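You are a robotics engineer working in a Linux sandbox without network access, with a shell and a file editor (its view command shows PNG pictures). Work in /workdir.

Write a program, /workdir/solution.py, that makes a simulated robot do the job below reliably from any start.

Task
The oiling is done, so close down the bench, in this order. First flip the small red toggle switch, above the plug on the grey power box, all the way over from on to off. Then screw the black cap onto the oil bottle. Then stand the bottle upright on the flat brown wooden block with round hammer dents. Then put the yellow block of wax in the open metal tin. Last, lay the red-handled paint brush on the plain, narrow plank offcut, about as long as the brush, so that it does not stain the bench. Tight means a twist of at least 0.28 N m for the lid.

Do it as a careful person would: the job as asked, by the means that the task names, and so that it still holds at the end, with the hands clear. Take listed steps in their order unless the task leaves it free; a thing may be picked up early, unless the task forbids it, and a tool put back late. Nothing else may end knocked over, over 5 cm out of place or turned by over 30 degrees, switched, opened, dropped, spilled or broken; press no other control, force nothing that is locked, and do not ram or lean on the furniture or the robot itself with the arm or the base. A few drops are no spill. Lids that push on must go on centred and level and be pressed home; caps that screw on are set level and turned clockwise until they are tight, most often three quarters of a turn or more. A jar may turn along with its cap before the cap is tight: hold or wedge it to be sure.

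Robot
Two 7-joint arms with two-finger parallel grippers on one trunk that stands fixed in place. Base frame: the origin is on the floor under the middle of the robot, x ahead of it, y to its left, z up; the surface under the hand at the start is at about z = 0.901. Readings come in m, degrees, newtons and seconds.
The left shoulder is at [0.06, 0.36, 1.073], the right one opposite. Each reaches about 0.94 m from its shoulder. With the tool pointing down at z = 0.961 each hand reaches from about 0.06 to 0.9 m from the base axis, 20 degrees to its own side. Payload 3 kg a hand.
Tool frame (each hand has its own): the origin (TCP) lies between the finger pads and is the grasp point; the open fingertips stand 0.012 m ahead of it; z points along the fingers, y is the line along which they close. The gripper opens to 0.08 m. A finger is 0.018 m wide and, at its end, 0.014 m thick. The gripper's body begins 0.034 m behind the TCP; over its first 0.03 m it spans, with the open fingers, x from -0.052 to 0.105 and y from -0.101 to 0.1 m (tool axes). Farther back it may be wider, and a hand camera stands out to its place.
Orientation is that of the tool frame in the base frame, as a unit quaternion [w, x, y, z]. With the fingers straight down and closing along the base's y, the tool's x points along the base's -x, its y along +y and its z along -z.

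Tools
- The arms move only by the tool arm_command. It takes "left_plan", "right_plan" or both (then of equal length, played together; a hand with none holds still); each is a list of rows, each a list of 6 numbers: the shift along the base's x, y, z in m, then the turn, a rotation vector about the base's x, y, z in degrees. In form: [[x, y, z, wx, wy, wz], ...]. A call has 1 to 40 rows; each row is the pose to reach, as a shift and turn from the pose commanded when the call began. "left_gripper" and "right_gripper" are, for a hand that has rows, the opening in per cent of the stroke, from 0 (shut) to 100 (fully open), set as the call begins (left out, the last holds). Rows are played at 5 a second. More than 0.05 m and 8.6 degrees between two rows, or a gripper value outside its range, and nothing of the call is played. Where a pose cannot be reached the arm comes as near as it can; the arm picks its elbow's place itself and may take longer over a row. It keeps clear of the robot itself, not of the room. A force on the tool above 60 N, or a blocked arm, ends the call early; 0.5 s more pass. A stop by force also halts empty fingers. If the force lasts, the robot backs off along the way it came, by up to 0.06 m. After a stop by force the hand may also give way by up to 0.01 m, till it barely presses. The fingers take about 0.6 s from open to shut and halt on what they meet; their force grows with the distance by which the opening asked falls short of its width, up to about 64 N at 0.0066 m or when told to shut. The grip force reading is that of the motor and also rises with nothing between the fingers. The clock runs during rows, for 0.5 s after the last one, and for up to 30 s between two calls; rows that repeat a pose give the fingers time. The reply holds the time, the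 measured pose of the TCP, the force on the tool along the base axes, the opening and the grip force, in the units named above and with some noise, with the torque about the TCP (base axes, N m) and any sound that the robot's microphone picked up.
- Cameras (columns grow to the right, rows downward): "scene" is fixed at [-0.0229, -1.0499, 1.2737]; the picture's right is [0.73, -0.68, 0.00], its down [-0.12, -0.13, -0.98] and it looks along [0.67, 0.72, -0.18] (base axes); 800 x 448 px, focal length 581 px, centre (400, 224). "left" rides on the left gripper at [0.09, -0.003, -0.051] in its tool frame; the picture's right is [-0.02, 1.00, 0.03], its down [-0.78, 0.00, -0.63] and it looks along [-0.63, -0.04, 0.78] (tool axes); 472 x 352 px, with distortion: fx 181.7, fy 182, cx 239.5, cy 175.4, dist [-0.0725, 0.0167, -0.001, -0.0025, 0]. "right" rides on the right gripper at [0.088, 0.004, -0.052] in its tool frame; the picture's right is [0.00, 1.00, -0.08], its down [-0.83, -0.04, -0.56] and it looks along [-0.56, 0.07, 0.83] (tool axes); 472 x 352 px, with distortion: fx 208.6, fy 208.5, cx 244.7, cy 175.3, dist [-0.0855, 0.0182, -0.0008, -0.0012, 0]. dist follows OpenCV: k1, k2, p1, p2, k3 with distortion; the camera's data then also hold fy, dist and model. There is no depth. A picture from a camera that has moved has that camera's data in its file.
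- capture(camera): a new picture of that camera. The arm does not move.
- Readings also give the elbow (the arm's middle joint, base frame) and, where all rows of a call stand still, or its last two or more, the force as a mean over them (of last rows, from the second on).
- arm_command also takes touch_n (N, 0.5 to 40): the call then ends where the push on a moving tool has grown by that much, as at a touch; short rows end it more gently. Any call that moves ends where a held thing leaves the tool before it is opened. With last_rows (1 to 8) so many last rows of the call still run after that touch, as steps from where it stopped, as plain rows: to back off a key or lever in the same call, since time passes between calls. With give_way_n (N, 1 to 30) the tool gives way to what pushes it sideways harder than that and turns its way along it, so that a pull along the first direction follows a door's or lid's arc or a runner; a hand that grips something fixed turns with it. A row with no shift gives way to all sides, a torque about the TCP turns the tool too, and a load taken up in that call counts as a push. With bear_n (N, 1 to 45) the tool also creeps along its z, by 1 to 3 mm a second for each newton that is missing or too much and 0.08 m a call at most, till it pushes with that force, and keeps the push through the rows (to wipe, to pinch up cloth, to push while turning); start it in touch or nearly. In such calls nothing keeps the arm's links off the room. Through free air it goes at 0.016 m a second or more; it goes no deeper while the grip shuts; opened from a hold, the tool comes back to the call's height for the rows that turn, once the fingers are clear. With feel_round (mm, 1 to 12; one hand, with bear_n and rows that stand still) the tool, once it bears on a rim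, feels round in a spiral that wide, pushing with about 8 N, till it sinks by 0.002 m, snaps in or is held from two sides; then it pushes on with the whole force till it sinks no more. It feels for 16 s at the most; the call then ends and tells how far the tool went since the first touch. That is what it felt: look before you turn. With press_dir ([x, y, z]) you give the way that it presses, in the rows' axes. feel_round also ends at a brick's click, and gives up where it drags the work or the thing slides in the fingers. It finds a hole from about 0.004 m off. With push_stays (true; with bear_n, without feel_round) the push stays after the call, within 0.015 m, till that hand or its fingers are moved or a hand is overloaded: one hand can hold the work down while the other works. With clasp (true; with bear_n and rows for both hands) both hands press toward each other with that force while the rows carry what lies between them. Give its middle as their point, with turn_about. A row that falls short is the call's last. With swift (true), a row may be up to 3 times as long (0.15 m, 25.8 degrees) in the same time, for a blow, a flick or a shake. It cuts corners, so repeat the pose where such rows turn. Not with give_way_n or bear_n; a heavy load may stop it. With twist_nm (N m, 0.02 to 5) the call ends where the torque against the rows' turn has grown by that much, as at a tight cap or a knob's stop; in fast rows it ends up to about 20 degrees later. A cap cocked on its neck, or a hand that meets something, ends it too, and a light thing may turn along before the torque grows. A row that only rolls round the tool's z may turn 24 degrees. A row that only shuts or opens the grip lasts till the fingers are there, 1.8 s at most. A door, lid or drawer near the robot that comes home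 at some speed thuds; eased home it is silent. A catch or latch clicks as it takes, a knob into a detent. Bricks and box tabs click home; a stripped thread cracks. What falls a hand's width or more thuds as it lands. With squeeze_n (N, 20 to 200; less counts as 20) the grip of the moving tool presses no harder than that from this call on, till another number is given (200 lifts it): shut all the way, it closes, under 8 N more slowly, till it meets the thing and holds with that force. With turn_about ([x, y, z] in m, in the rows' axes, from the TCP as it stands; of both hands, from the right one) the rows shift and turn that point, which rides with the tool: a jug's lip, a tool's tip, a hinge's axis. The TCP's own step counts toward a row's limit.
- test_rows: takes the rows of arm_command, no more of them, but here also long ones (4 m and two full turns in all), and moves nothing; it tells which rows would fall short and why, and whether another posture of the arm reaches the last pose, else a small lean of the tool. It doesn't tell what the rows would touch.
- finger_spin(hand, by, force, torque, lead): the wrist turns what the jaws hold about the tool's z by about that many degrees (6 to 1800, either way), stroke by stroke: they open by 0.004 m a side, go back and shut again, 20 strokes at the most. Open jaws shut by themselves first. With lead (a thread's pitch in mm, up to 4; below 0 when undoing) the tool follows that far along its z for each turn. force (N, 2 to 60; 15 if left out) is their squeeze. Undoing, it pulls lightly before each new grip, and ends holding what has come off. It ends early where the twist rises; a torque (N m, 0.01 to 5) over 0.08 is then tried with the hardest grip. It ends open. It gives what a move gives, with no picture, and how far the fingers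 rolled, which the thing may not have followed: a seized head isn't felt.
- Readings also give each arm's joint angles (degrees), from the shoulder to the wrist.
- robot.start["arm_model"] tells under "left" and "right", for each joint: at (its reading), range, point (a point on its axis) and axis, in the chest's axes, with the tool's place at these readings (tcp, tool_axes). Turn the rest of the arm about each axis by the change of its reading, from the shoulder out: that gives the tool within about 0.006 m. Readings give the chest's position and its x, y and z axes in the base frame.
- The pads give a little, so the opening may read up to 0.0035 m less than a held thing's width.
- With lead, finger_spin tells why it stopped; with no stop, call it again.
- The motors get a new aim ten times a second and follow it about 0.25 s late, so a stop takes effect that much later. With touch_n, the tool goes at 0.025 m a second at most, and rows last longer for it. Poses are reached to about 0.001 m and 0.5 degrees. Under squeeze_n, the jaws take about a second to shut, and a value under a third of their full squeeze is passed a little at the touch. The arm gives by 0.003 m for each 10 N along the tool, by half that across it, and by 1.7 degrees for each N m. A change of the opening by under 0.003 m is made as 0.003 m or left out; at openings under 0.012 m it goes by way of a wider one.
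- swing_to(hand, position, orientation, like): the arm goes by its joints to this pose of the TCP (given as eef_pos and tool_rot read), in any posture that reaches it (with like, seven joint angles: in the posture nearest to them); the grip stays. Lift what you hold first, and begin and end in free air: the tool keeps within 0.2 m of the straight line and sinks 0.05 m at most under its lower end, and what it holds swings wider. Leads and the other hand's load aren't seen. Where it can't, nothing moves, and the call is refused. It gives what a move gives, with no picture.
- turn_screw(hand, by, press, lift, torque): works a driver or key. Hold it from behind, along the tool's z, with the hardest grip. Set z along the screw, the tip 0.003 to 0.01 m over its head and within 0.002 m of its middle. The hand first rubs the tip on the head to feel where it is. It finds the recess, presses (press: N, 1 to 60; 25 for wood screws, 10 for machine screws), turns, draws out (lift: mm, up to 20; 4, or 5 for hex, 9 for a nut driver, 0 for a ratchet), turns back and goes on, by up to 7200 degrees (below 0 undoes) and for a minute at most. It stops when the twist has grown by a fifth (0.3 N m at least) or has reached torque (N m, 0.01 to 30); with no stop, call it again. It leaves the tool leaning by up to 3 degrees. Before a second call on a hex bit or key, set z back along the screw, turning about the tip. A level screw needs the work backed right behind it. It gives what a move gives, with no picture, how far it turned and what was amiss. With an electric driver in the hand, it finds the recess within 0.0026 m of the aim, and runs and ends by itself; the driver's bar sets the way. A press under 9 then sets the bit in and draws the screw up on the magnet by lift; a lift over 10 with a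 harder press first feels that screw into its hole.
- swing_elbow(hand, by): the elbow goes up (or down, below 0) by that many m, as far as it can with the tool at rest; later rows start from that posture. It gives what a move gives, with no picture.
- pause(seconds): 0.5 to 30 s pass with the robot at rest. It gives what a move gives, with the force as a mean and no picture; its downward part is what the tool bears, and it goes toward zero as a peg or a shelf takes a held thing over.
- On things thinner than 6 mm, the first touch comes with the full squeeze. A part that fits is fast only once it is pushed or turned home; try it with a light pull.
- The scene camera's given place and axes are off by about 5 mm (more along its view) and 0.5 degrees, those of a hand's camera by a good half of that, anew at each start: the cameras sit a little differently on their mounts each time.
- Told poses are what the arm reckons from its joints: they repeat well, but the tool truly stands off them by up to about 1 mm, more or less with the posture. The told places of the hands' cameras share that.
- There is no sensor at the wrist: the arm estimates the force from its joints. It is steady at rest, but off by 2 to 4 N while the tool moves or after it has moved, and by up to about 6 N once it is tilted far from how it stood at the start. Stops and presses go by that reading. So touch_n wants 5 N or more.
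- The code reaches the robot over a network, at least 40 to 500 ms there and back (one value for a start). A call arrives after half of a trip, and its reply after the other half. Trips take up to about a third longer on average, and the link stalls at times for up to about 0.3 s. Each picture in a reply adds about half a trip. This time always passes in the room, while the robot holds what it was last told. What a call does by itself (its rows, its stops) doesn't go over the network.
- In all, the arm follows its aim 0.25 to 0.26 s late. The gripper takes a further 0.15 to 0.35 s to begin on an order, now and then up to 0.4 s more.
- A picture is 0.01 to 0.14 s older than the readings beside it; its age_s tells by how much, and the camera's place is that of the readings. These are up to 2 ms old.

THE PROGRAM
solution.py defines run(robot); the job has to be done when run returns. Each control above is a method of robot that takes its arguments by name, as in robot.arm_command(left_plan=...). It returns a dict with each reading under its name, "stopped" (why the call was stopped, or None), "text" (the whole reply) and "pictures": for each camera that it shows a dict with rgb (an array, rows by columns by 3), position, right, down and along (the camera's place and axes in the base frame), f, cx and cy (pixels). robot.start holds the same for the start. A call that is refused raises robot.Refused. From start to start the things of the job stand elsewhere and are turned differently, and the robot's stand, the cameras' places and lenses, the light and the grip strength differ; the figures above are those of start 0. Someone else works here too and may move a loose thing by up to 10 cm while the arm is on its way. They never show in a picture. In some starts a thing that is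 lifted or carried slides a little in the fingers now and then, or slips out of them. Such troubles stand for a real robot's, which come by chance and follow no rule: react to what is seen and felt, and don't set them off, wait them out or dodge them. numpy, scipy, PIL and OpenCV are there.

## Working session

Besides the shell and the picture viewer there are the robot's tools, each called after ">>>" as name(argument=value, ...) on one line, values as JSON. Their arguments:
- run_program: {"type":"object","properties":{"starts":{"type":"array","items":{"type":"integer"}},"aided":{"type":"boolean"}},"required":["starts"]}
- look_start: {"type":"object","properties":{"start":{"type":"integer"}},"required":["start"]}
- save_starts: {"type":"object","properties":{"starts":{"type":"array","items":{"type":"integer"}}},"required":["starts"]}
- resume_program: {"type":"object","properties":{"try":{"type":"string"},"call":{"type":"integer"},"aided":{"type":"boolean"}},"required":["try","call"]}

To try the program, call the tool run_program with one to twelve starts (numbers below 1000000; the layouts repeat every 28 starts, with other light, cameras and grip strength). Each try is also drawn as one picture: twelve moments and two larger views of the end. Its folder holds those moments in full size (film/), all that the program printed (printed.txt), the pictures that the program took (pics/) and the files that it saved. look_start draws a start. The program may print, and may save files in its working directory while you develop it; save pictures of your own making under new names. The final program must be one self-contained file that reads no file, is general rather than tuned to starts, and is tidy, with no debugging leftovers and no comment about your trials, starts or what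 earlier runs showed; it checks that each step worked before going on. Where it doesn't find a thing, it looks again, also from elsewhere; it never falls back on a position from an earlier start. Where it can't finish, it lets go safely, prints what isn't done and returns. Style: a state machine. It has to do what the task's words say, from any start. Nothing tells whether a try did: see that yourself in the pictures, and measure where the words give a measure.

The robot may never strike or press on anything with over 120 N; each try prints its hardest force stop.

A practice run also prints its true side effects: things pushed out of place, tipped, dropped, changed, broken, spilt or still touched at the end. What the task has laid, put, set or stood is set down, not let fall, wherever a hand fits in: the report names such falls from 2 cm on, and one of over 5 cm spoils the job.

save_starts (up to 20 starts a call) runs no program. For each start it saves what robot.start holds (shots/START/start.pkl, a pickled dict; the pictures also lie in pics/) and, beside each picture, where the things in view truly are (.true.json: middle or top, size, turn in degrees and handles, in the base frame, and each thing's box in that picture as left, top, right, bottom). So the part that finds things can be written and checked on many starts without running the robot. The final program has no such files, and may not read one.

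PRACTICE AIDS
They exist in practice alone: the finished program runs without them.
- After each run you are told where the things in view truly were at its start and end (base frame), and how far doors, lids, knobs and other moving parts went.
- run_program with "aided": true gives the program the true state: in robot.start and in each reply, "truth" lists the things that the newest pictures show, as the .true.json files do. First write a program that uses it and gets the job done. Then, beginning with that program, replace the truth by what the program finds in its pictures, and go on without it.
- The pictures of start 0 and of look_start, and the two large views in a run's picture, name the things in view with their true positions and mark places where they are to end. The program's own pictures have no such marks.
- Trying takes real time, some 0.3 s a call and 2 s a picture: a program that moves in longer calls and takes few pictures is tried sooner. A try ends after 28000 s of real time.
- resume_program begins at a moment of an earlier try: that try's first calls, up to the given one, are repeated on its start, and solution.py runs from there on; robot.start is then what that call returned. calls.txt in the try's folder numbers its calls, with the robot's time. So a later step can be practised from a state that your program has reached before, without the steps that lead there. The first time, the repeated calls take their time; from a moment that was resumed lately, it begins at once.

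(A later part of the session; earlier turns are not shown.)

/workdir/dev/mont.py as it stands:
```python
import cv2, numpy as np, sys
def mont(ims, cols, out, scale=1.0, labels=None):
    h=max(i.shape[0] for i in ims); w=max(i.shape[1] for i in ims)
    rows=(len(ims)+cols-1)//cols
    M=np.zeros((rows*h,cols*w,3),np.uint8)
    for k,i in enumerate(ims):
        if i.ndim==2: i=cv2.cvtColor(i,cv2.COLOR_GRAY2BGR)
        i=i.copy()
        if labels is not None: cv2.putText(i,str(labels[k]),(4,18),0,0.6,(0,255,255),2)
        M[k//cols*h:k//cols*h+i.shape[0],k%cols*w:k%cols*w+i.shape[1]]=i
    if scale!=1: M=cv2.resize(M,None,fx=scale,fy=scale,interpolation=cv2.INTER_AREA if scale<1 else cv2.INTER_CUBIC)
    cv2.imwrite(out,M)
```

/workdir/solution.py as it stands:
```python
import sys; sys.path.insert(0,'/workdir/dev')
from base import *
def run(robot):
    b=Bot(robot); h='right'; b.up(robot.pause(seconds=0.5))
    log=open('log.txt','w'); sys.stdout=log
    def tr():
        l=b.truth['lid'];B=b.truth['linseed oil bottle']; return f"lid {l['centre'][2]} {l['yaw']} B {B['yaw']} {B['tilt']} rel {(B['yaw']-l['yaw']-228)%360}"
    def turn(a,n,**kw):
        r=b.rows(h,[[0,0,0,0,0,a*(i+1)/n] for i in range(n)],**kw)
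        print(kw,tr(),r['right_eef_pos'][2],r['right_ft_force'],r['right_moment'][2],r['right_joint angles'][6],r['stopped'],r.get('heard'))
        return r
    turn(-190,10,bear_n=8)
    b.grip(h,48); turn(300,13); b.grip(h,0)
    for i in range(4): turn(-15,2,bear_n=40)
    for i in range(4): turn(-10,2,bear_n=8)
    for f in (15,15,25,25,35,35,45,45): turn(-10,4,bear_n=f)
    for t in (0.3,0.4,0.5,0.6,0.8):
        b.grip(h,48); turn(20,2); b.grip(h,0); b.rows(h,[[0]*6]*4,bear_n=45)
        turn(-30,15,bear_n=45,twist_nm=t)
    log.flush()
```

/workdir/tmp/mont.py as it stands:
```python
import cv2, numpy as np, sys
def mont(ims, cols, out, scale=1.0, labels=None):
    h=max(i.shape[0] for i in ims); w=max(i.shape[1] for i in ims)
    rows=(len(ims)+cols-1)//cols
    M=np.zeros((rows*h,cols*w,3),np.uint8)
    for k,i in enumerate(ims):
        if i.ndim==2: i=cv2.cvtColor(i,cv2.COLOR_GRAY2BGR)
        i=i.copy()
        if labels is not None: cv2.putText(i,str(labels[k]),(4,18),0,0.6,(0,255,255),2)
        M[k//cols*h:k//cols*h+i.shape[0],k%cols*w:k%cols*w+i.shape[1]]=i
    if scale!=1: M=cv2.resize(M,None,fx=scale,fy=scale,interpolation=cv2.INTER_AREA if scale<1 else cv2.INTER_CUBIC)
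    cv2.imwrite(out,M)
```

View /workdir/tmp/a.png

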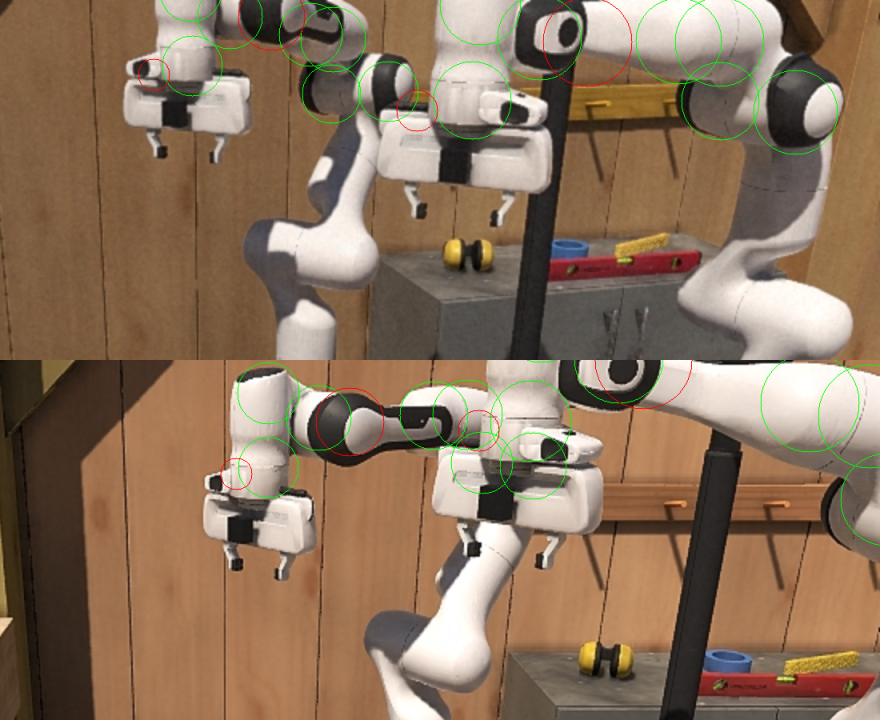

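```bash
mkdir -p /workdir/src && cd /workdir && cat > src/10_geometry.py <<'E'
"""Close down the bench: switch off, cap the oil bottle, put bottle, wax and brush away.

The things are found by fitting their outlines to several pictures of the hand cameras, every
move is checked against a model of the arms and of what stands on the bench, and the job is a
state machine (class Job) whose states each verify their result before handing over.
Lengths are in metres and angles in degrees, in the base frame unless said otherwise.
"""
import itertools
from dataclasses import dataclass, replace

import cv2
import numpy as np
from scipy.optimize import least_squares
from scipy.spatial.transform import Rotation

# ---------------------------------------------------------------------------------- geometry

UP = np.array([0.0, 0.0, 1.0])
FINGERS_DOWN = np.diag([-1.0, 1.0, -1.0])


def rot(vector):
    return Rotation.from_rotvec(vector, degrees=True).as_matrix()


def rotvec(matrix):
    return Rotation.from_matrix(matrix).as_rotvec(degrees=True)


def norm(vectors):
    return np.linalg.norm(vectors, axis=-1)


def unit(vectors):
    return vectors / np.maximum(norm(vectors), 1e-12)[..., None]


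def wrap(angle, period=360.0):
    return (angle + period / 2) % period - period / 2


def heading(vector):
    return float(np.degrees(np.arctan2(vector[1], vector[0])))


def towards(angle):
    return np.array([np.cos(np.radians(angle)), np.sin(np.radians(angle)), 0.0])


def at_height(point, z):
    return np.array([point[0], point[1], z])


def tool_axes(yaw, tilt=0.0, roll=0.0):
    """Fingers down, the camera facing `yaw`; `tilt` swings the fingertips that way."""
    return rot(yaw * UP) @ rot([0, -tilt, 0]) @ rot([roll, 0, 0]) @ FINGERS_DOWN


def line(start, end, step=0.04, turn=8.0, long_way=False):
    """Poses from `start` (left out) to `end`; the turn about the vertical can go either way."""
    (p0, r0), (p1, r1) = start, end
    _, _, z, w = Rotation.from_matrix(r1 @ r0.T).as_quat()
    yaw = wrap(2 * np.degrees(np.arctan2(z, w)))
    lean = rotvec(rot(-yaw * UP) @ r1 @ r0.T)
    if long_way:
        yaw -= np.copysign(360, yaw)
    count = int(np.ceil(max(norm(p1 - p0) / step, np.hypot(yaw, norm(lean)) / turn, 1)))
    return [(p0 + t * (p1 - p0), rot(t * yaw * UP) @ rot(t * lean) @ r0)
            for t in np.arange(1, count + 1) / count]


@dataclass
class Solid:
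    """An obstacle that reaches from below up to `top`: a box, or a cylinder if yaw is None."""
    top: np.ndarray
    half: tuple
    yaw: float = None

    def distance(self, points):
        offset = points - self.top
        if self.yaw is None:
            gaps = [norm(offset[..., :2]) - self.half[0]]
        else:
            gaps = [np.abs(offset @ towards(self.yaw + 90 * i)) - self.half[i] for i in (0, 1)]
        gaps = np.stack(gaps + [offset[..., 2]], axis=-1)
        return norm(np.maximum(gaps, 0)) + np.minimum(gaps.max(axis=-1), 0)


class Setback(Exception):
    """A step did not work out; the state machine decides what to try next."""


E
cat > src/20_arm.py <<'E'
# --------------------------------------------------------------------------------- arm model

FULL_OPENING = 0.08
FINGERTIP = 0.012
WRIST_BEHIND, WRIST_ASIDE = 0.207, 0.088
EASY_WRIST_REACH = 0.695


class ArmModel:
    """Kinematics and a hull of spheres for one arm; the methods work on stacks of postures."""

    def __init__(self, start, side):
        model = start["arm_model"][side]
        chest, origin = np.array(start["chest axes"]).T, np.array(start["chest position"])
        self.mirror = 1 if side == "right" else -1
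        self.zero = np.array(model["at"])
        self.low, self.high = np.array(model["range"]).T + [[4], [-4]]
        self.points = np.array(model["point"]) @ chest.T + origin
        self.axes = unit(np.array(model["axis"]) @ chest.T)
        self.tcp = chest @ model["tcp"] + origin
        self.tool = Rotation.from_matrix(chest @ np.array(model["tool_axes"]).T).as_matrix()
        self.cross = np.array([np.cross(np.eye(3), axis) for axis in self.axes])
        self.shoulder = self.points[0]
        picture = start["pictures"][side]
        self.lens = self.tool.T @ (picture["position"] - np.array(start[side + "_eef_pos"]))
        self.body = self._body_spheres(self.tool.T @ picture["along"])

    def _body_spheres(self, view_axis):
        """Rows of x, y, z, radius in the tool frame: palm, wrist, camera and the box opposite."""
        spheres = [(x, y, -0.037, 0.003) for x in (-0.015, 0.015)
                   for y in np.linspace(-0.09, 0.09, 13)]
        spheres += [(0, y, -0.058, 0.023) for y in np.linspace(-0.08, 0.08, 9)]
        spheres += [(0, y, z, 0.029) for y in np.linspace(-0.075, 0.075, 5) for z in (-0.085, -0.12)]
        spheres += [(0, 0, z, 0.047) for z in (-0.135, -0.17, -0.207, -0.245)]
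        spheres += [(-0.047, y, z, 0.005) for y in (-0.014, 0.014) for z in (-0.048, -0.076)]
        across = np.cross(view_axis, [0, 1, 0])
        for depth, u, y in itertools.product((0.007, 0.024), (-0.008, 0.008), (-0.008, 0.008)):
            spheres.append((*(self.lens - depth * view_axis + u * across + [0, y, 0]), 0.006))
        spheres.append((0.055, 0, -0.08, 0.01))
        return np.array(spheres)

    @staticmethod
    def finger_spheres(opening):
        profile = ((0.005, 0.007), (0.009, 0.007), (0.009, -0.006), (0.015, -0.016), (0.021, -0.026))
        return np.array([(x, side * (opening / 2 + y), z, 0.005)
                         for side in (-1, 1) for x in (-0.005, 0.005) for y, z in profile])

    def forward(self, joints):
        """TCP, tool axes, joint points and joint axes."""
        turns = np.radians(np.atleast_2d(joints) - self.zero)[..., None, None]
        steps = (np.eye(3) + np.sin(turns) * self.cross
                 + (1 - np.cos(turns)) * (self.cross @ self.cross))
        axes, shift = np.tile(np.eye(3), (len(turns), 1, 1)), np.zeros((len(turns), 3))
        points, directions = [], []
        for j in range(7):
            points.append(axes @ self.points[j] + shift)
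            directions.append(axes @ self.axes[j])
            axes = axes @ steps[:, j]
            shift = points[j] - axes @ self.points[j]
        return (axes @ self.tcp + shift, axes @ self.tool,
                np.stack(points, axis=1), np.stack(directions, axis=1))

    def inverse(self, position, axes, joints, rounds):
        """Damped least squares from `joints`; returns the postures and what they still miss."""
        joints = np.array(np.atleast_2d(joints), float)
        low, high = np.minimum(self.low, joints), np.maximum(self.high, joints)
        for _ in range(rounds):
            tcp, tool, points, directions = self.forward(joints)
            error = np.hstack([position - tcp, np.radians(rotvec(axes @ tool.mT)) / 4])[..., None]
            miss = norm(error[..., 0])
            if miss.max() < 2e-4:
                break
            jacobian = np.concatenate([np.cross(directions, tcp[:, None] - points),
                                       directions / 4], axis=2)
            pull = (jacobian @ error)[..., 0]
            jacobian[((joints <= low) & (pull < 0)) | ((joints >= high) & (pull > 0))] = 0
            damping = (2e-5 + 0.01 * miss + 0.3 * miss ** 2)[:, None, None] * np.eye(6)
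            change = jacobian @ np.linalg.solve(jacobian.mT @ jacobian + damping, error)
            joints = np.clip(joints + np.degrees(change[..., 0]), low, high)
        return joints, miss

    def postures(self, poses, swivels=(0,)):
        """Elbow-up postures for the poses: the index of its pose and the joints, for each."""
        index, seeds = [], []
        for i, (position, axes) in enumerate(poses):
            if self.wrist_reach(position, axes) < EASY_WRIST_REACH + 0.025:
                facing = heading(position - self.shoulder) * self.mirror
                for swivel, spin in itertools.product(swivels, (-135, 40)):
                    index.append(i)
                    seeds.append([facing - swivel, 20, swivel, 90, 0, 65, spin])
        if not index:
            return np.zeros(0, int), np.zeros((0, 7))
        joints, miss = self.inverse(np.array([poses[i][0] for i in index]),
                                    np.array([poses[i][1] for i in index]), seeds, 45)
        return np.array(index)[miss < 5e-4], joints[miss < 5e-4]

    def follow(self, joints, poses):
        """The postures that the arm passes through along the poses, or None if it falls short."""
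        passed = []
        for position, axes in poses:
            after, miss = self.inverse(position, axes, joints, 14)
            if miss[0] > 1e-3 or np.abs(after[0] - joints).max() > 35:
                return None
            joints = after[0]
            passed.append(joints)
        return np.array(passed)

    def wrist_reach(self, position, axes):
        """The least distance of the wrist from the shoulder with the tool at this pose."""
        flange = axes.T @ (position - self.shoulder) - [0, 0, WRIST_BEHIND]
        return float(np.hypot(flange[2], norm(flange[:2]) - WRIST_ASIDE))

    def drawn_in(self, position, axes):
        """The pose, shifted level towards the shoulder until it is in easy reach."""
        inward = unit(at_height(self.shoulder - position, 0))
        for _ in range(6):
            position = position + inward * max(self.wrist_reach(position, axes) - EASY_WRIST_REACH, 0)
        return position, axes

    def strain(self, joints):
        """A cost that grows as joints come near their limits or the elbow straightens."""
        room = np.minimum(joints - self.low, self.high - joints)
        room[:, 3] = np.minimum(room[:, 3], joints[:, 3] - 27)
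        return (np.maximum(1 - room / 22, 0) ** 2).sum(axis=1)

    def hull(self, joints, tool_spheres):
        """Centres (postures by spheres by 3) and radii of the given tool spheres and the arm."""
        tcp, tool, points, directions = self.forward(joints)
        elbow, wrist, bar = points[:, 3], points[:, 4], self.mirror * directions[:, 5]
        forearm = -self.mirror * directions[:, 4]
        links = [(self.shoulder + t * (points[:, 2] - self.shoulder), 0.062) for t in (0.5, 0.75)]
        links += [(elbow + t * directions[:, 3], 0.057) for t in (-0.06, 0, 0.06)]
        links += [(wrist + t * forearm, 0.057) for t in (0.32, 0.27, 0.22)]
        links += [(wrist + t * bar, 0.05) for t in (0, 0.04, 0.08)]
        links += [(wrist + t * forearm + s * bar, r) for t, s, r in
                  ((0.17, 0.04, 0.045), (0.12, 0.08, 0.035), (0.07, 0.09, 0.035))]
        links.append(((wrist + tcp - WRIST_BEHIND * tool[:, :, 2]) / 2, 0.05))
        centres = np.concatenate([tcp[:, None] + tool_spheres[:, :3] @ tool.mT,
                                  np.stack([centre for centre, _ in links], axis=1)], axis=1)
        return centres, np.r_[tool_spheres[:, 3], [radius for _, radius in links]]


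E
cat > src/60_hand.py <<'E'
# ------------------------------------------------------------------------------------ motion


class Hand:
    """One arm with its gripper and camera: plain moves, and planned ways round obstacles."""

    def __init__(self, robot, readings, side):
        self.robot, self.readings, self.side = robot, readings, side
        self.model = ArmModel(robot.start, side)
        self.other = None
        self.load = np.zeros((0, 4))

    @property
    def pose(self):
        axes = Rotation.from_quat(self.readings[self.side + "_tool_rot"], scalar_first=True)
        return np.array(self.readings[self.side + "_eef_pos"]), axes.as_matrix()

    @property
    def joints(self):
        return np.array(self.readings[self.side + "_joint angles"])

    @property
    def opening(self):
        return self.readings[self.side + "_opening"]

    @property
    def force(self):
        return np.array(self.readings[self.side + "_ft_force"])

    def call(self, control, **arguments):
        reply = getattr(self.robot, control)(**arguments)
        self.readings.update(reply)
        return reply

    def rows(self, poses):
        position, axes = self.pose
        return [np.r_[p - position, rotvec(r @ axes.T)].tolist() for p, r in poses]

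    def command(self, rows, opening=None, **options):
        if opening is not None:
            options[self.side + "_gripper"] = float(np.clip(100 * opening / FULL_OPENING, 0, 100))
        return self.call("arm_command", **{self.side + "_plan": rows}, **options)

    def play(self, poses, opening=None, **options):
        """Go through the poses, in calls that each turn less than half a turn."""
        while True:
            rows = list(itertools.takewhile(lambda row: norm(row[3:]) < 170, self.rows(poses[:40])))
            reply = self.command(rows, opening, **options)
            poses = poses[len(rows):]
            if reply["stopped"] or not poses:
                return reply

    def move(self, position, axes=None, step=0.03, opening=None, **options):
        end = position, self.pose[1] if axes is None else axes
        return self.play(line(self.pose, end, step), opening, **options)

    def shift(self, offset, **options):
        return self.move(self.pose[0] + offset, **options)

    def grip(self, opening, **options):
        return self.command([[0.0] * 6], opening, **options)

    def hull(self):
        spheres = np.vstack([self.model.body, self.model.finger_spheres(self.opening)])
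        centres, radii = self.model.hull(self.joints, spheres)
        return centres[0], radii

    def clearance(self, joints, solids, opening=None, extra=None):
        """For each posture the least gap to the solids; no `opening` leaves the fingers out."""
        spheres = [self.model.body] + ([] if extra is None else [extra])
        if opening is not None:
            spheres.append(self.model.finger_spheres(opening))
        centres, radii = self.model.hull(joints, np.vstack(spheres))
        return np.min([(solid.distance(centres) - radii).min(axis=1) for solid in solids], axis=0)

    def gap_to_other(self, joints):
        centres, radii = self.model.hull(joints, self.model.body[self.model.body[:, 3] > 0.004])
        others, other_radii = self.other.hull()
        squares = (centres ** 2).sum(-1)[..., None] + (others ** 2).sum(-1) - 2 * centres @ others.T
        return (np.sqrt(np.abs(squares)) - radii[:, None] - other_radii).min(axis=(1, 2))

    def is_free(self, joints, solids, opening, margin=0.02):
        """Whether a way keeps the margin, which may shrink to what its two ends have."""
        gaps = np.minimum(self.clearance(joints, solids, opening, self.load),
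                          self.gap_to_other(joints) - 0.01)
        travelled = np.r_[0, np.cumsum(norm(np.diff(self.model.forward(joints)[0], axis=0)))]
        allowed = np.minimum(gaps[0] + 0.1 * np.maximum(travelled - 0.1, 0),
                             gaps[-1] + 0.1 * np.maximum(travelled[-1] - travelled - 0.1, 0))
        return bool(np.all(gaps >= np.minimum(margin, allowed - 0.002 - 0.3 * np.abs(allowed))))

    def way_by_rows(self, goal, solids, opening, heights, then):
        """The lowest free way up, across and down to the goal after which `then` is content."""
        start, model = self.pose, self.model
        for long_way, height in itertools.product((False, True), heights):
            over = [model.drawn_in(at_height(p, height), r) if height > p[2] + 0.005 else (p, r)
                    for p, r in (start, goal)]
            across = line(*over, long_way=long_way)
            if max(model.wrist_reach(*pose) for pose in over) < EASY_WRIST_REACH + 0.002:
                across = [model.drawn_in(*pose) for pose in across]
            corners = [start, over[0], *across, goal]
            poses = [pose for a, b in zip(corners, corners[1:])
                     if norm(a[0] - b[0]) + np.abs(a[1] - b[1]).max() > 1e-5
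                     for pose in line(a, b, 0.045, 8.3)] or [goal]
            joints = model.follow(self.joints, poses)
            if (joints is not None and then(joints[-1])
                    and self.is_free(np.vstack([self.joints, joints]), solids, opening)):
                return [("rows", poses)]
        return None

    def way_by_swing(self, goal, posture, solids, opening, heights):
        """Up, by the joints into the wanted posture, and down to the goal."""
        start, model = self.pose, self.model
        for height in heights:
            over = [model.drawn_in(at_height(p, max(height, p[2])), r) for p, r in (start, goal)]
            rise = model.follow(self.joints, line(start, over[0]))
            fall = model.follow(posture, line(goal, over[1]))
            if rise is None or fall is None:
                continue
            swing = np.linspace(rise[-1], fall[-1], 30)
            joints = np.vstack([self.joints, rise, swing, fall[::-1], posture])
            if (self.clearance(swing, solids, opening, self.load).min() > 0.04
                    and self.is_free(joints, solids, opening)):
                return [("rows", line(start, over[0])), ("swing", (*over[1], fall[-1])),
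                        ("rows", line(over[1], goal))]
        return None

    def go(self, way, opening=None):
        for kind, leg in way:
            if kind == "rows":
                reply = self.play(leg, opening)
            else:
                turned = Rotation.from_matrix(leg[1]).as_quat(scalar_first=True)
                reply = self.call("swing_to", hand=self.side, position=leg[0].tolist(),
                                  orientation=turned.tolist(), like=leg[2].tolist())
            if reply["stopped"]:
                raise Setback(f"the {self.side} arm was stopped: {reply['stopped']}")


E
cat > dev/collect.py <<'E'
import pickle
SURVEY=[(0.38,0,1.28,0,-12),(0.50,0.09,1.25,-55,0),(0.52,0,1.27,0,-15),(0.50,-0.09,1.25,55,0),(0.61,0,1.25,0,15)]
def look_pose(hand,target,dist,pitch,yaw):
    R=tool_axes(yaw,pitch-24)
    ray=np.sin(np.radians(pitch))*towards(yaw)-np.cos(np.radians(pitch))*UP
    return target-dist*ray-R@hand.model.lens,R
def run(robot):
    rd=dict(robot.start); H={s:Hand(robot,rd,s) for s in('left','right')}; H['left'].other=H['right']; H['right'].other=H['left']
    T={}; pics=[]; log=open('log.txt','w')
    def tr(r):
        for t in r.get('truth',[]):
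            o=T.get(t['name'])
            if o and t['name']!='wood chip' and norm(np.array(o['centre'])-t['centre'])>0.005: print('MOVED',t['name'],rd['t'],o['centre'],t['centre'],H['left'].pose[0],H['right'].pose[0],file=log)
            T[t['name']]=t
    def keep(p,s,tag):
        p=dict(p); p.update(cam=s,tag=tag,truth=dict(T),readings={k:v for k,v in rd.items() if k not in('pictures','truth','text')}); pics.append(p)
    def snap(s,tag):
        r=robot.capture(camera=s); tr(r); keep(r['pictures'][s],s,tag)
    tr(robot.start)
    for s,p in robot.start['pictures'].items(): keep(p,s,'survey' if s!='scene' else 'scene')
    mid=np.clip(np.mean([h.pose[0][1] for h in H.values()]),-0.25,0.25)
    for x,dy,z,yaw,tilt in SURVEY:
        L={s:h.rows(line(h.pose,h.model.drawn_in(np.array([x,mid+dy-0.2*h.model.mirror,z]),tool_axes(yaw,tilt)))) for s,h in H.items()}
        n=max(map(len,L.values()))
        r=H['left'].call('arm_command',**{s+'_plan':l+[l[-1]]*(n+1-len(l)) for s,l in L.items()})
        if r['stopped']: print(r['stopped'],file=log)
        for s in H: snap(s,'survey')
    z0=T['linseed oil bottle']['foot_top_z'][0]
    sw=T['power switch']; piv=np.array(sw['pivot']); v=unit(np.array(sw['axis'])); u=np.cross(v,UP)
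    h=H['right' if piv[1]<0 else 'left']
    o=h.other; o.move(np.array([0.33,-0.5*o.model.mirror,1.3]),tool_axes(0),step=0.045)
    def solids():
        B=T['linseed oil bottle']['centre']
        return [Solid(np.array([0.7,0,z0+0.07]),(3,3),0),Solid(at_height(B,z0+0.17),(0.035,)),Solid(at_height(piv+0.04*u,z0+0.29),(0.07,0.09),heading(u)),Solid(at_height(piv-0.13*u+0.65*v,z0+0.14),(0.12,0.35),heading(u))]
    rng=np.random.default_rng(int(robot.start['pictures']['left']['f']*10))
    for name,dist in [('power switch',0.17),('paint brush',0.24),('lid',0.2),('linseed oil bottle',0.15),('beeswax block',0.2),('wood offcut',0.27),('striking block',0.25),('open tin',0.18)]:
        if name not in T: print('no',name,file=log); continue
        for side in (-1,1):
            t=T[name]; c=np.array(t['centre'])
            if 'foot_top_z' in t: c[2]=t['foot_top_z'][1]
            base=heading(c-h.model.shoulder) if name!='power switch' else heading(u)
            p0=70 if name=='power switch' else 25
            C=[(abs(dy-35)/30+abs(dp)/15+dd/0.04,look_pose(h,c,dist+dd,p0+dp,base+side*dy)) for dy in(15,25,35,55) for dp in(-10,0,10,20,30) for dd in(0,0.04,0.08,0.14)]
            C.sort(key=lambda a:a[0]); poses=[a[1] for a in C]
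            idx,q=h.model.postures(poses); S=solids()
            ok=h.clearance(q,S,0.08)>0.025
            way=None
            for i in sorted(set(idx[ok]))[:8]:
                way=h.way_by_rows(poses[i],S,0.08,(0,z0+0.22,z0+0.33),lambda q:True)
                if way: break
            if not way: print('no way',name,side,file=log); continue
            h.go(way); snap(h.side,name)
    pickle.dump(pics,open('pics.pkl','wb')); log.close()
E
cat src/10*.py src/20*.py src/60*.py dev/collect.py > solution.py; python3 -c "
import pickle
from solution import *
S=pickle.load(open('shots/0/start.pkl','rb'))
for s in ('left','right'):
    m=ArmModel(S,s); t,R,P,A=m.forward(m.zero); print(-m.mirror*A[0,4]@(P[0,3]-P[0,4]), m.postures([(np.array([0.6,0,1.0]),tool_axes(y)) for y in (0,90,180,270)]))
"
```

```text
0.3839876657643298 (array([0, 0, 1, 1, 2, 3, 3]), array([[  52.62077044,   22.48223076,  -21.44859973,  100.36262876,
           9.40630267,   58.91403044,   27.80780941],
       [  33.03954455,   21.10940949,    0.71920305,  100.50245168,
          -0.29727626,   58.38894232,   33.89257096],
       [ -25.04404632,   55.6145436 ,   80.3153464 ,   96.5998407 ,
         -56.17663233,   78.30171256, -205.        ],
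       [  60.52079004,   24.04735105,  -30.60870215,  100.19527394,
          13.93689112,   59.54795079,  115.        ],
       [  32.52631651,   21.11941237,    1.29906021,  100.4919601 ,
          -0.54258007,   58.39371405, -145.95126329],
       [  42.53389526,   21.40054912,   -9.97968317,  100.46582657,
           4.26133743,   58.4981923 ,  -58.97290575],
       [  22.74917423,   21.5519439 ,   12.32362969,  100.45058704,
          -5.2671441 ,   58.55716531,  -52.98629167]]))
0.3840457379356872 (array([0, 0, 1, 1, 2, 3, 3]), array([[  52.61800827,   22.50371622,  -21.4297731 ,  100.32649783,
           9.39142294,   58.93317413,   27.78750115],
       [  33.04247684,   21.1364511 ,    0.73683564,  100.46553879,
          -0.31705771,   58.40732857,   33.87556837],
       [  42.53440343,   21.41097872,   -9.9636657 ,  100.4503321 ,
           4.24295114,   58.50967043,  -58.99397787],
       [  22.74640267,   21.56888743,   12.34634285,  100.43391617,
          -5.2908792 ,   58.5686755 ,  -53.00293826],
       [  32.52214868,   21.13798374,    1.31374004,  100.46807571,
          -0.56129165,   58.40758747, -145.97868339],
       [ -24.9980413 ,   55.71449516,   80.35312425,   96.5444414 ,
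         -56.26895969,   78.3687817 , -205.        ],
       [  60.43084356,   24.05329133,  -30.49942388,  100.15336009,
          13.87829798,   59.56271863,  115.        ]]))
```

>>> run_program(starts=[1,2], aided=true)

```text
start 1: the program ran to its end; ended at 64 s after 48 calls; force stops 0; side effects: none; picture: runs/008_start1/film.png
truly, at the start (base frame, m): power switch middle [0.834, -0.733, 1.108], turned to 24.9 degrees (shut -25.0, open 25.0); linseed oil bottle middle [0.524, -0.282, 0.986], turned 20.0 degrees; striking block middle [0.695, -0.167, 0.914], turned 139.0 degrees; beeswax block middle [0.608, -0.384, 0.914], turned 161.0 degrees; open tin middle [0.881, -0.457, 0.933], turned 38.0 degrees; paint brush middle [0.652, -0.617, 0.91], turned -42.0 degrees; wood offcut middle [0.528, -0.124, 0.918], turned 52.0 degrees
truly, at the end (base frame, m): linseed oil bottle middle [0.524, -0.282, 0.986], turned 20.0 degrees; striking block middle [0.695, -0.167, 0.914], turned 139.0 degrees; beeswax block middle [0.608, -0.384, 0.914], turned 161.0 degrees; open tin middle [0.881, -0.457, 0.933], turned 38.0 degrees; paint brush middle [0.652, -0.617, 0.91], turned -42.0 degrees; wood offcut middle [0.528, -0.124, 0.918], turned 52.0 degrees; battery charger middle [0.756, -0.538, 0.929], turned -46.0 degrees; wood chip middle [0.785, -0.395, 0.904], turned 82.0 degrees; wing nut middle [0.967, -0.626, 0.919], turned -46.0 degrees; battery charger plug middle [0.834, -0.733, 1.017], turned -136.0 degrees; battery charger cord middle [0.817, -0.684, 0.922]; oak peg middle [0.818, -0.269, 0.914], turned -137.0 degrees; wood chip middle [1.089, -0.535, 0.904], turned -121.0 degrees; lid middle [0.604, -0.472, 0.91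], turned -42.0 degrees; second timber screw middle [1.108, -0.239, 1.055], slid to 0.0 (shut 0.0, open 0.035); pine cleat middle [1.129, -0.219, 1.031], turned -46.0 degrees
truly, parts that move: power switch turns from -25 (shut) to 25 (open) degrees: 24.9 at the start, 24.9 to 24.9 on the way, 24.9 at the end; vice jaw slides from -70 (shut) to 49 (open) mm: -0 at the start, -0 to -0 on the way, -0 at the end; vice handle turns from 0 (shut) to 360 (open) degrees: -0 at the start, -0 to -0 on the way, -0 at the end; bolt drawer slides from 0 (shut) to 330 (open) mm: 0 at the start, 0 to 0 on the way, 0 at the end; second timber screw slides from 0 (shut) to 35 (open) mm: 0 at the start, 0 to 0 on the way, 0 at the end

start 2: the program ran to its end; ended at 65 s after 48 calls; force stops 0; side effects: none; picture: runs/008_start2/film.png
truly, at the start (base frame, m): power switch middle [0.961, 0.222, 1.101], turned to 24.9 degrees (shut -25.0, open 25.0); linseed oil bottle middle [0.54, 0.3, 0.979], turned 122.0 degrees; striking block middle [0.504, 0.446, 0.907], turned -164.0 degrees; beeswax block middle [0.561, 0.131, 0.907], turned -28.0 degrees; open tin middle [0.842, 0.477, 0.926], turned 65.0 degrees; paint brush middle [0.754, 0.159, 0.903], turned -3.0 degrees; wood offcut middle [0.357, 0.337, 0.913], turned -71.0 degrees; oak peg middle [0.611, 0.499, 0.907], turned -48.0 degrees
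truly, at the end (base frame, m): power switch middle [0.961, 0.222, 1.101], turned to 24.9 degrees (shut -25.0, open 25.0); linseed oil bottle middle [0.54, 0.3, 0.979], turned 122.0 degrees; striking block middle [0.504, 0.446, 0.907], turned -164.0 degrees; beeswax block middle [0.561, 0.131, 0.907], turned -28.0 degrees; open tin middle [0.842, 0.477, 0.926], turned 65.0 degrees; paint brush middle [0.754, 0.159, 0.903], turned -3.0 degrees; wood offcut middle [0.357, 0.337, 0.913], turned -71.0 degrees; wing nut middle [0.963, 0.393, 0.912], turned 5.0 degrees; wood chip middle [0.971, 0.543, 0.897], turned 164.0 degrees; battery charger middle [0.761, 0.286, 0.922], turned 5.0 degrees; wood chip middle [0.645, 0.385, 0.897], turned -145.0 degrees; oak peg middle [0.611, 0.499, 0.907], turned -48.0 degrees; second timber screw middle [0.752, 0.746, 1.048], slid to 0.0 (shut 0.0, open 0.035); battery charger plug middle [0.961, 0.222, 1.01], turned -85.0 degrees; battery charger cord middle [0.912, 0.24, 0.916]; felt pad middle [1.084, 0.614, 0.959]
truly, parts that move: power switch turns from -25 (shut) to 25 (open) degrees: 24.9 at the start, 24.9 to 24.9 on the way, 24.9 at the end; second timber screw slides from 0 (shut) to 35 (open) mm: 0 at the start, 0 to 0 on the way, 0 at the end; first timber screw slides from 0 (shut) to 35 (open) mm: 0 at the start, 0 to 0 on the way, 0 at the end; vice jaw slides from -70 (shut) to 49 (open) mm: -0 at the start, -0 to -0 on the way, -0 at the end; vice handle turns from 0 (shut) to 360 (open) degrees: -0 at the start, -0 to -0 on the way, -0 at the end; bolt drawer slides from 0 (shut) to 330 (open) mm: 0 at the start, 0 to 0 on the way, 0 at the end
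```

```bash
cd /workdir; tail runs/00[89]*/log.txt
```

```text
==> runs/008_start1/log.txt <==
MOVED oak peg 54.9 [0.818, -0.269, 0.914] [0.989, -0.012, 0.914] [0.3312 0.4994 1.3008] [ 0.6746 -0.1629  1.1035]
MOVED oak peg 54.9 [0.989, -0.012, 0.914] [1.018, -0.046, 0.914] [0.3312 0.4994 1.3008] [ 0.6746 -0.1629  1.1035]
MOVED oak peg 57.6 [1.018, -0.046, 0.914] [0.818, -0.269, 0.914] [0.3313 0.4994 1.3007] [ 0.684  -0.1852  1.1046]
MOVED oak peg 57.6 [0.818, -0.269, 0.914] [0.989, -0.012, 0.914] [0.3313 0.4994 1.3007] [ 0.684  -0.1852  1.1046]
MOVED oak peg 57.6 [0.989, -0.012, 0.914] [1.018, -0.046, 0.914] [0.3313 0.4994 1.3007] [ 0.684  -0.1852  1.1046]
MOVED oak peg 61.2 [1.018, -0.046, 0.914] [0.818, -0.269, 0.914] [0.3316 0.4992 1.3008] [ 0.8564 -0.4376  1.0748]

==> runs/008_start2/log.txt <==
MOVED oak peg 4.6 [0.545, 0.799, 0.907] [0.611, 0.499, 0.907] [0.5001 0.5222 1.2494] [0.4996 0.1231 1.2493]
MOVED oak peg 4.6 [0.611, 0.499, 0.907] [0.5, 0.755, 0.907] [0.5001 0.5222 1.2494] [0.4996 0.1231 1.2493]
MOVED oak peg 4.6 [0.5, 0.755, 0.907] [0.545, 0.799, 0.907] [0.5001 0.5222 1.2494] [0.4996 0.1231 1.2493]
MOVED oak peg 7.6 [0.545, 0.799, 0.907] [0.611, 0.499, 0.907] [0.5199 0.4314 1.2704] [0.5187 0.0298 1.2706]
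MOVED oak peg 54.8 [0.611, 0.499, 0.907] [0.5, 0.755, 0.907] [0.4937 0.4569 1.0957] [ 0.3291 -0.5004  1.2999]
MOVED oak peg 54.8 [0.5, 0.755, 0.907] [0.545, 0.799, 0.907] [0.4937 0.4569 1.0957] [ 0.3291 -0.5004  1.2999]
MOVED oak peg 57.6 [0.545, 0.799, 0.907] [0.611, 0.499, 0.907] [0.4905 0.4403 1.0955] [ 0.3294 -0.5001  1.2999]
MOVED oak peg 57.6 [0.611, 0.499, 0.907] [0.5, 0.755, 0.907] [0.4905 0.4403 1.0955] [ 0.3294 -0.5001  1.2999]
MOVED oak peg 57.6 [0.5, 0.755, 0.907] [0.545, 0.799, 0.907] [0.4905 0.4403 1.0955] [ 0.3294 -0.5001  1.2999]
MOVED oak peg 60.7 [0.545, 0.799, 0.907] [0.611, 0.499, 0.907] [0.8212 0.4946 1.1031] [ 0.3296 -0.5001  1.2998]
```

```bash
cd /workdir; sed -i "s/t\['name'\]!='wood chip'/t['name'] not in('wood chip','oak peg')/" dev/collect.py; cat src/10*.py src/20*.py src/60*.py dev/collect.py > solution.py
```

```text
(no output)
```

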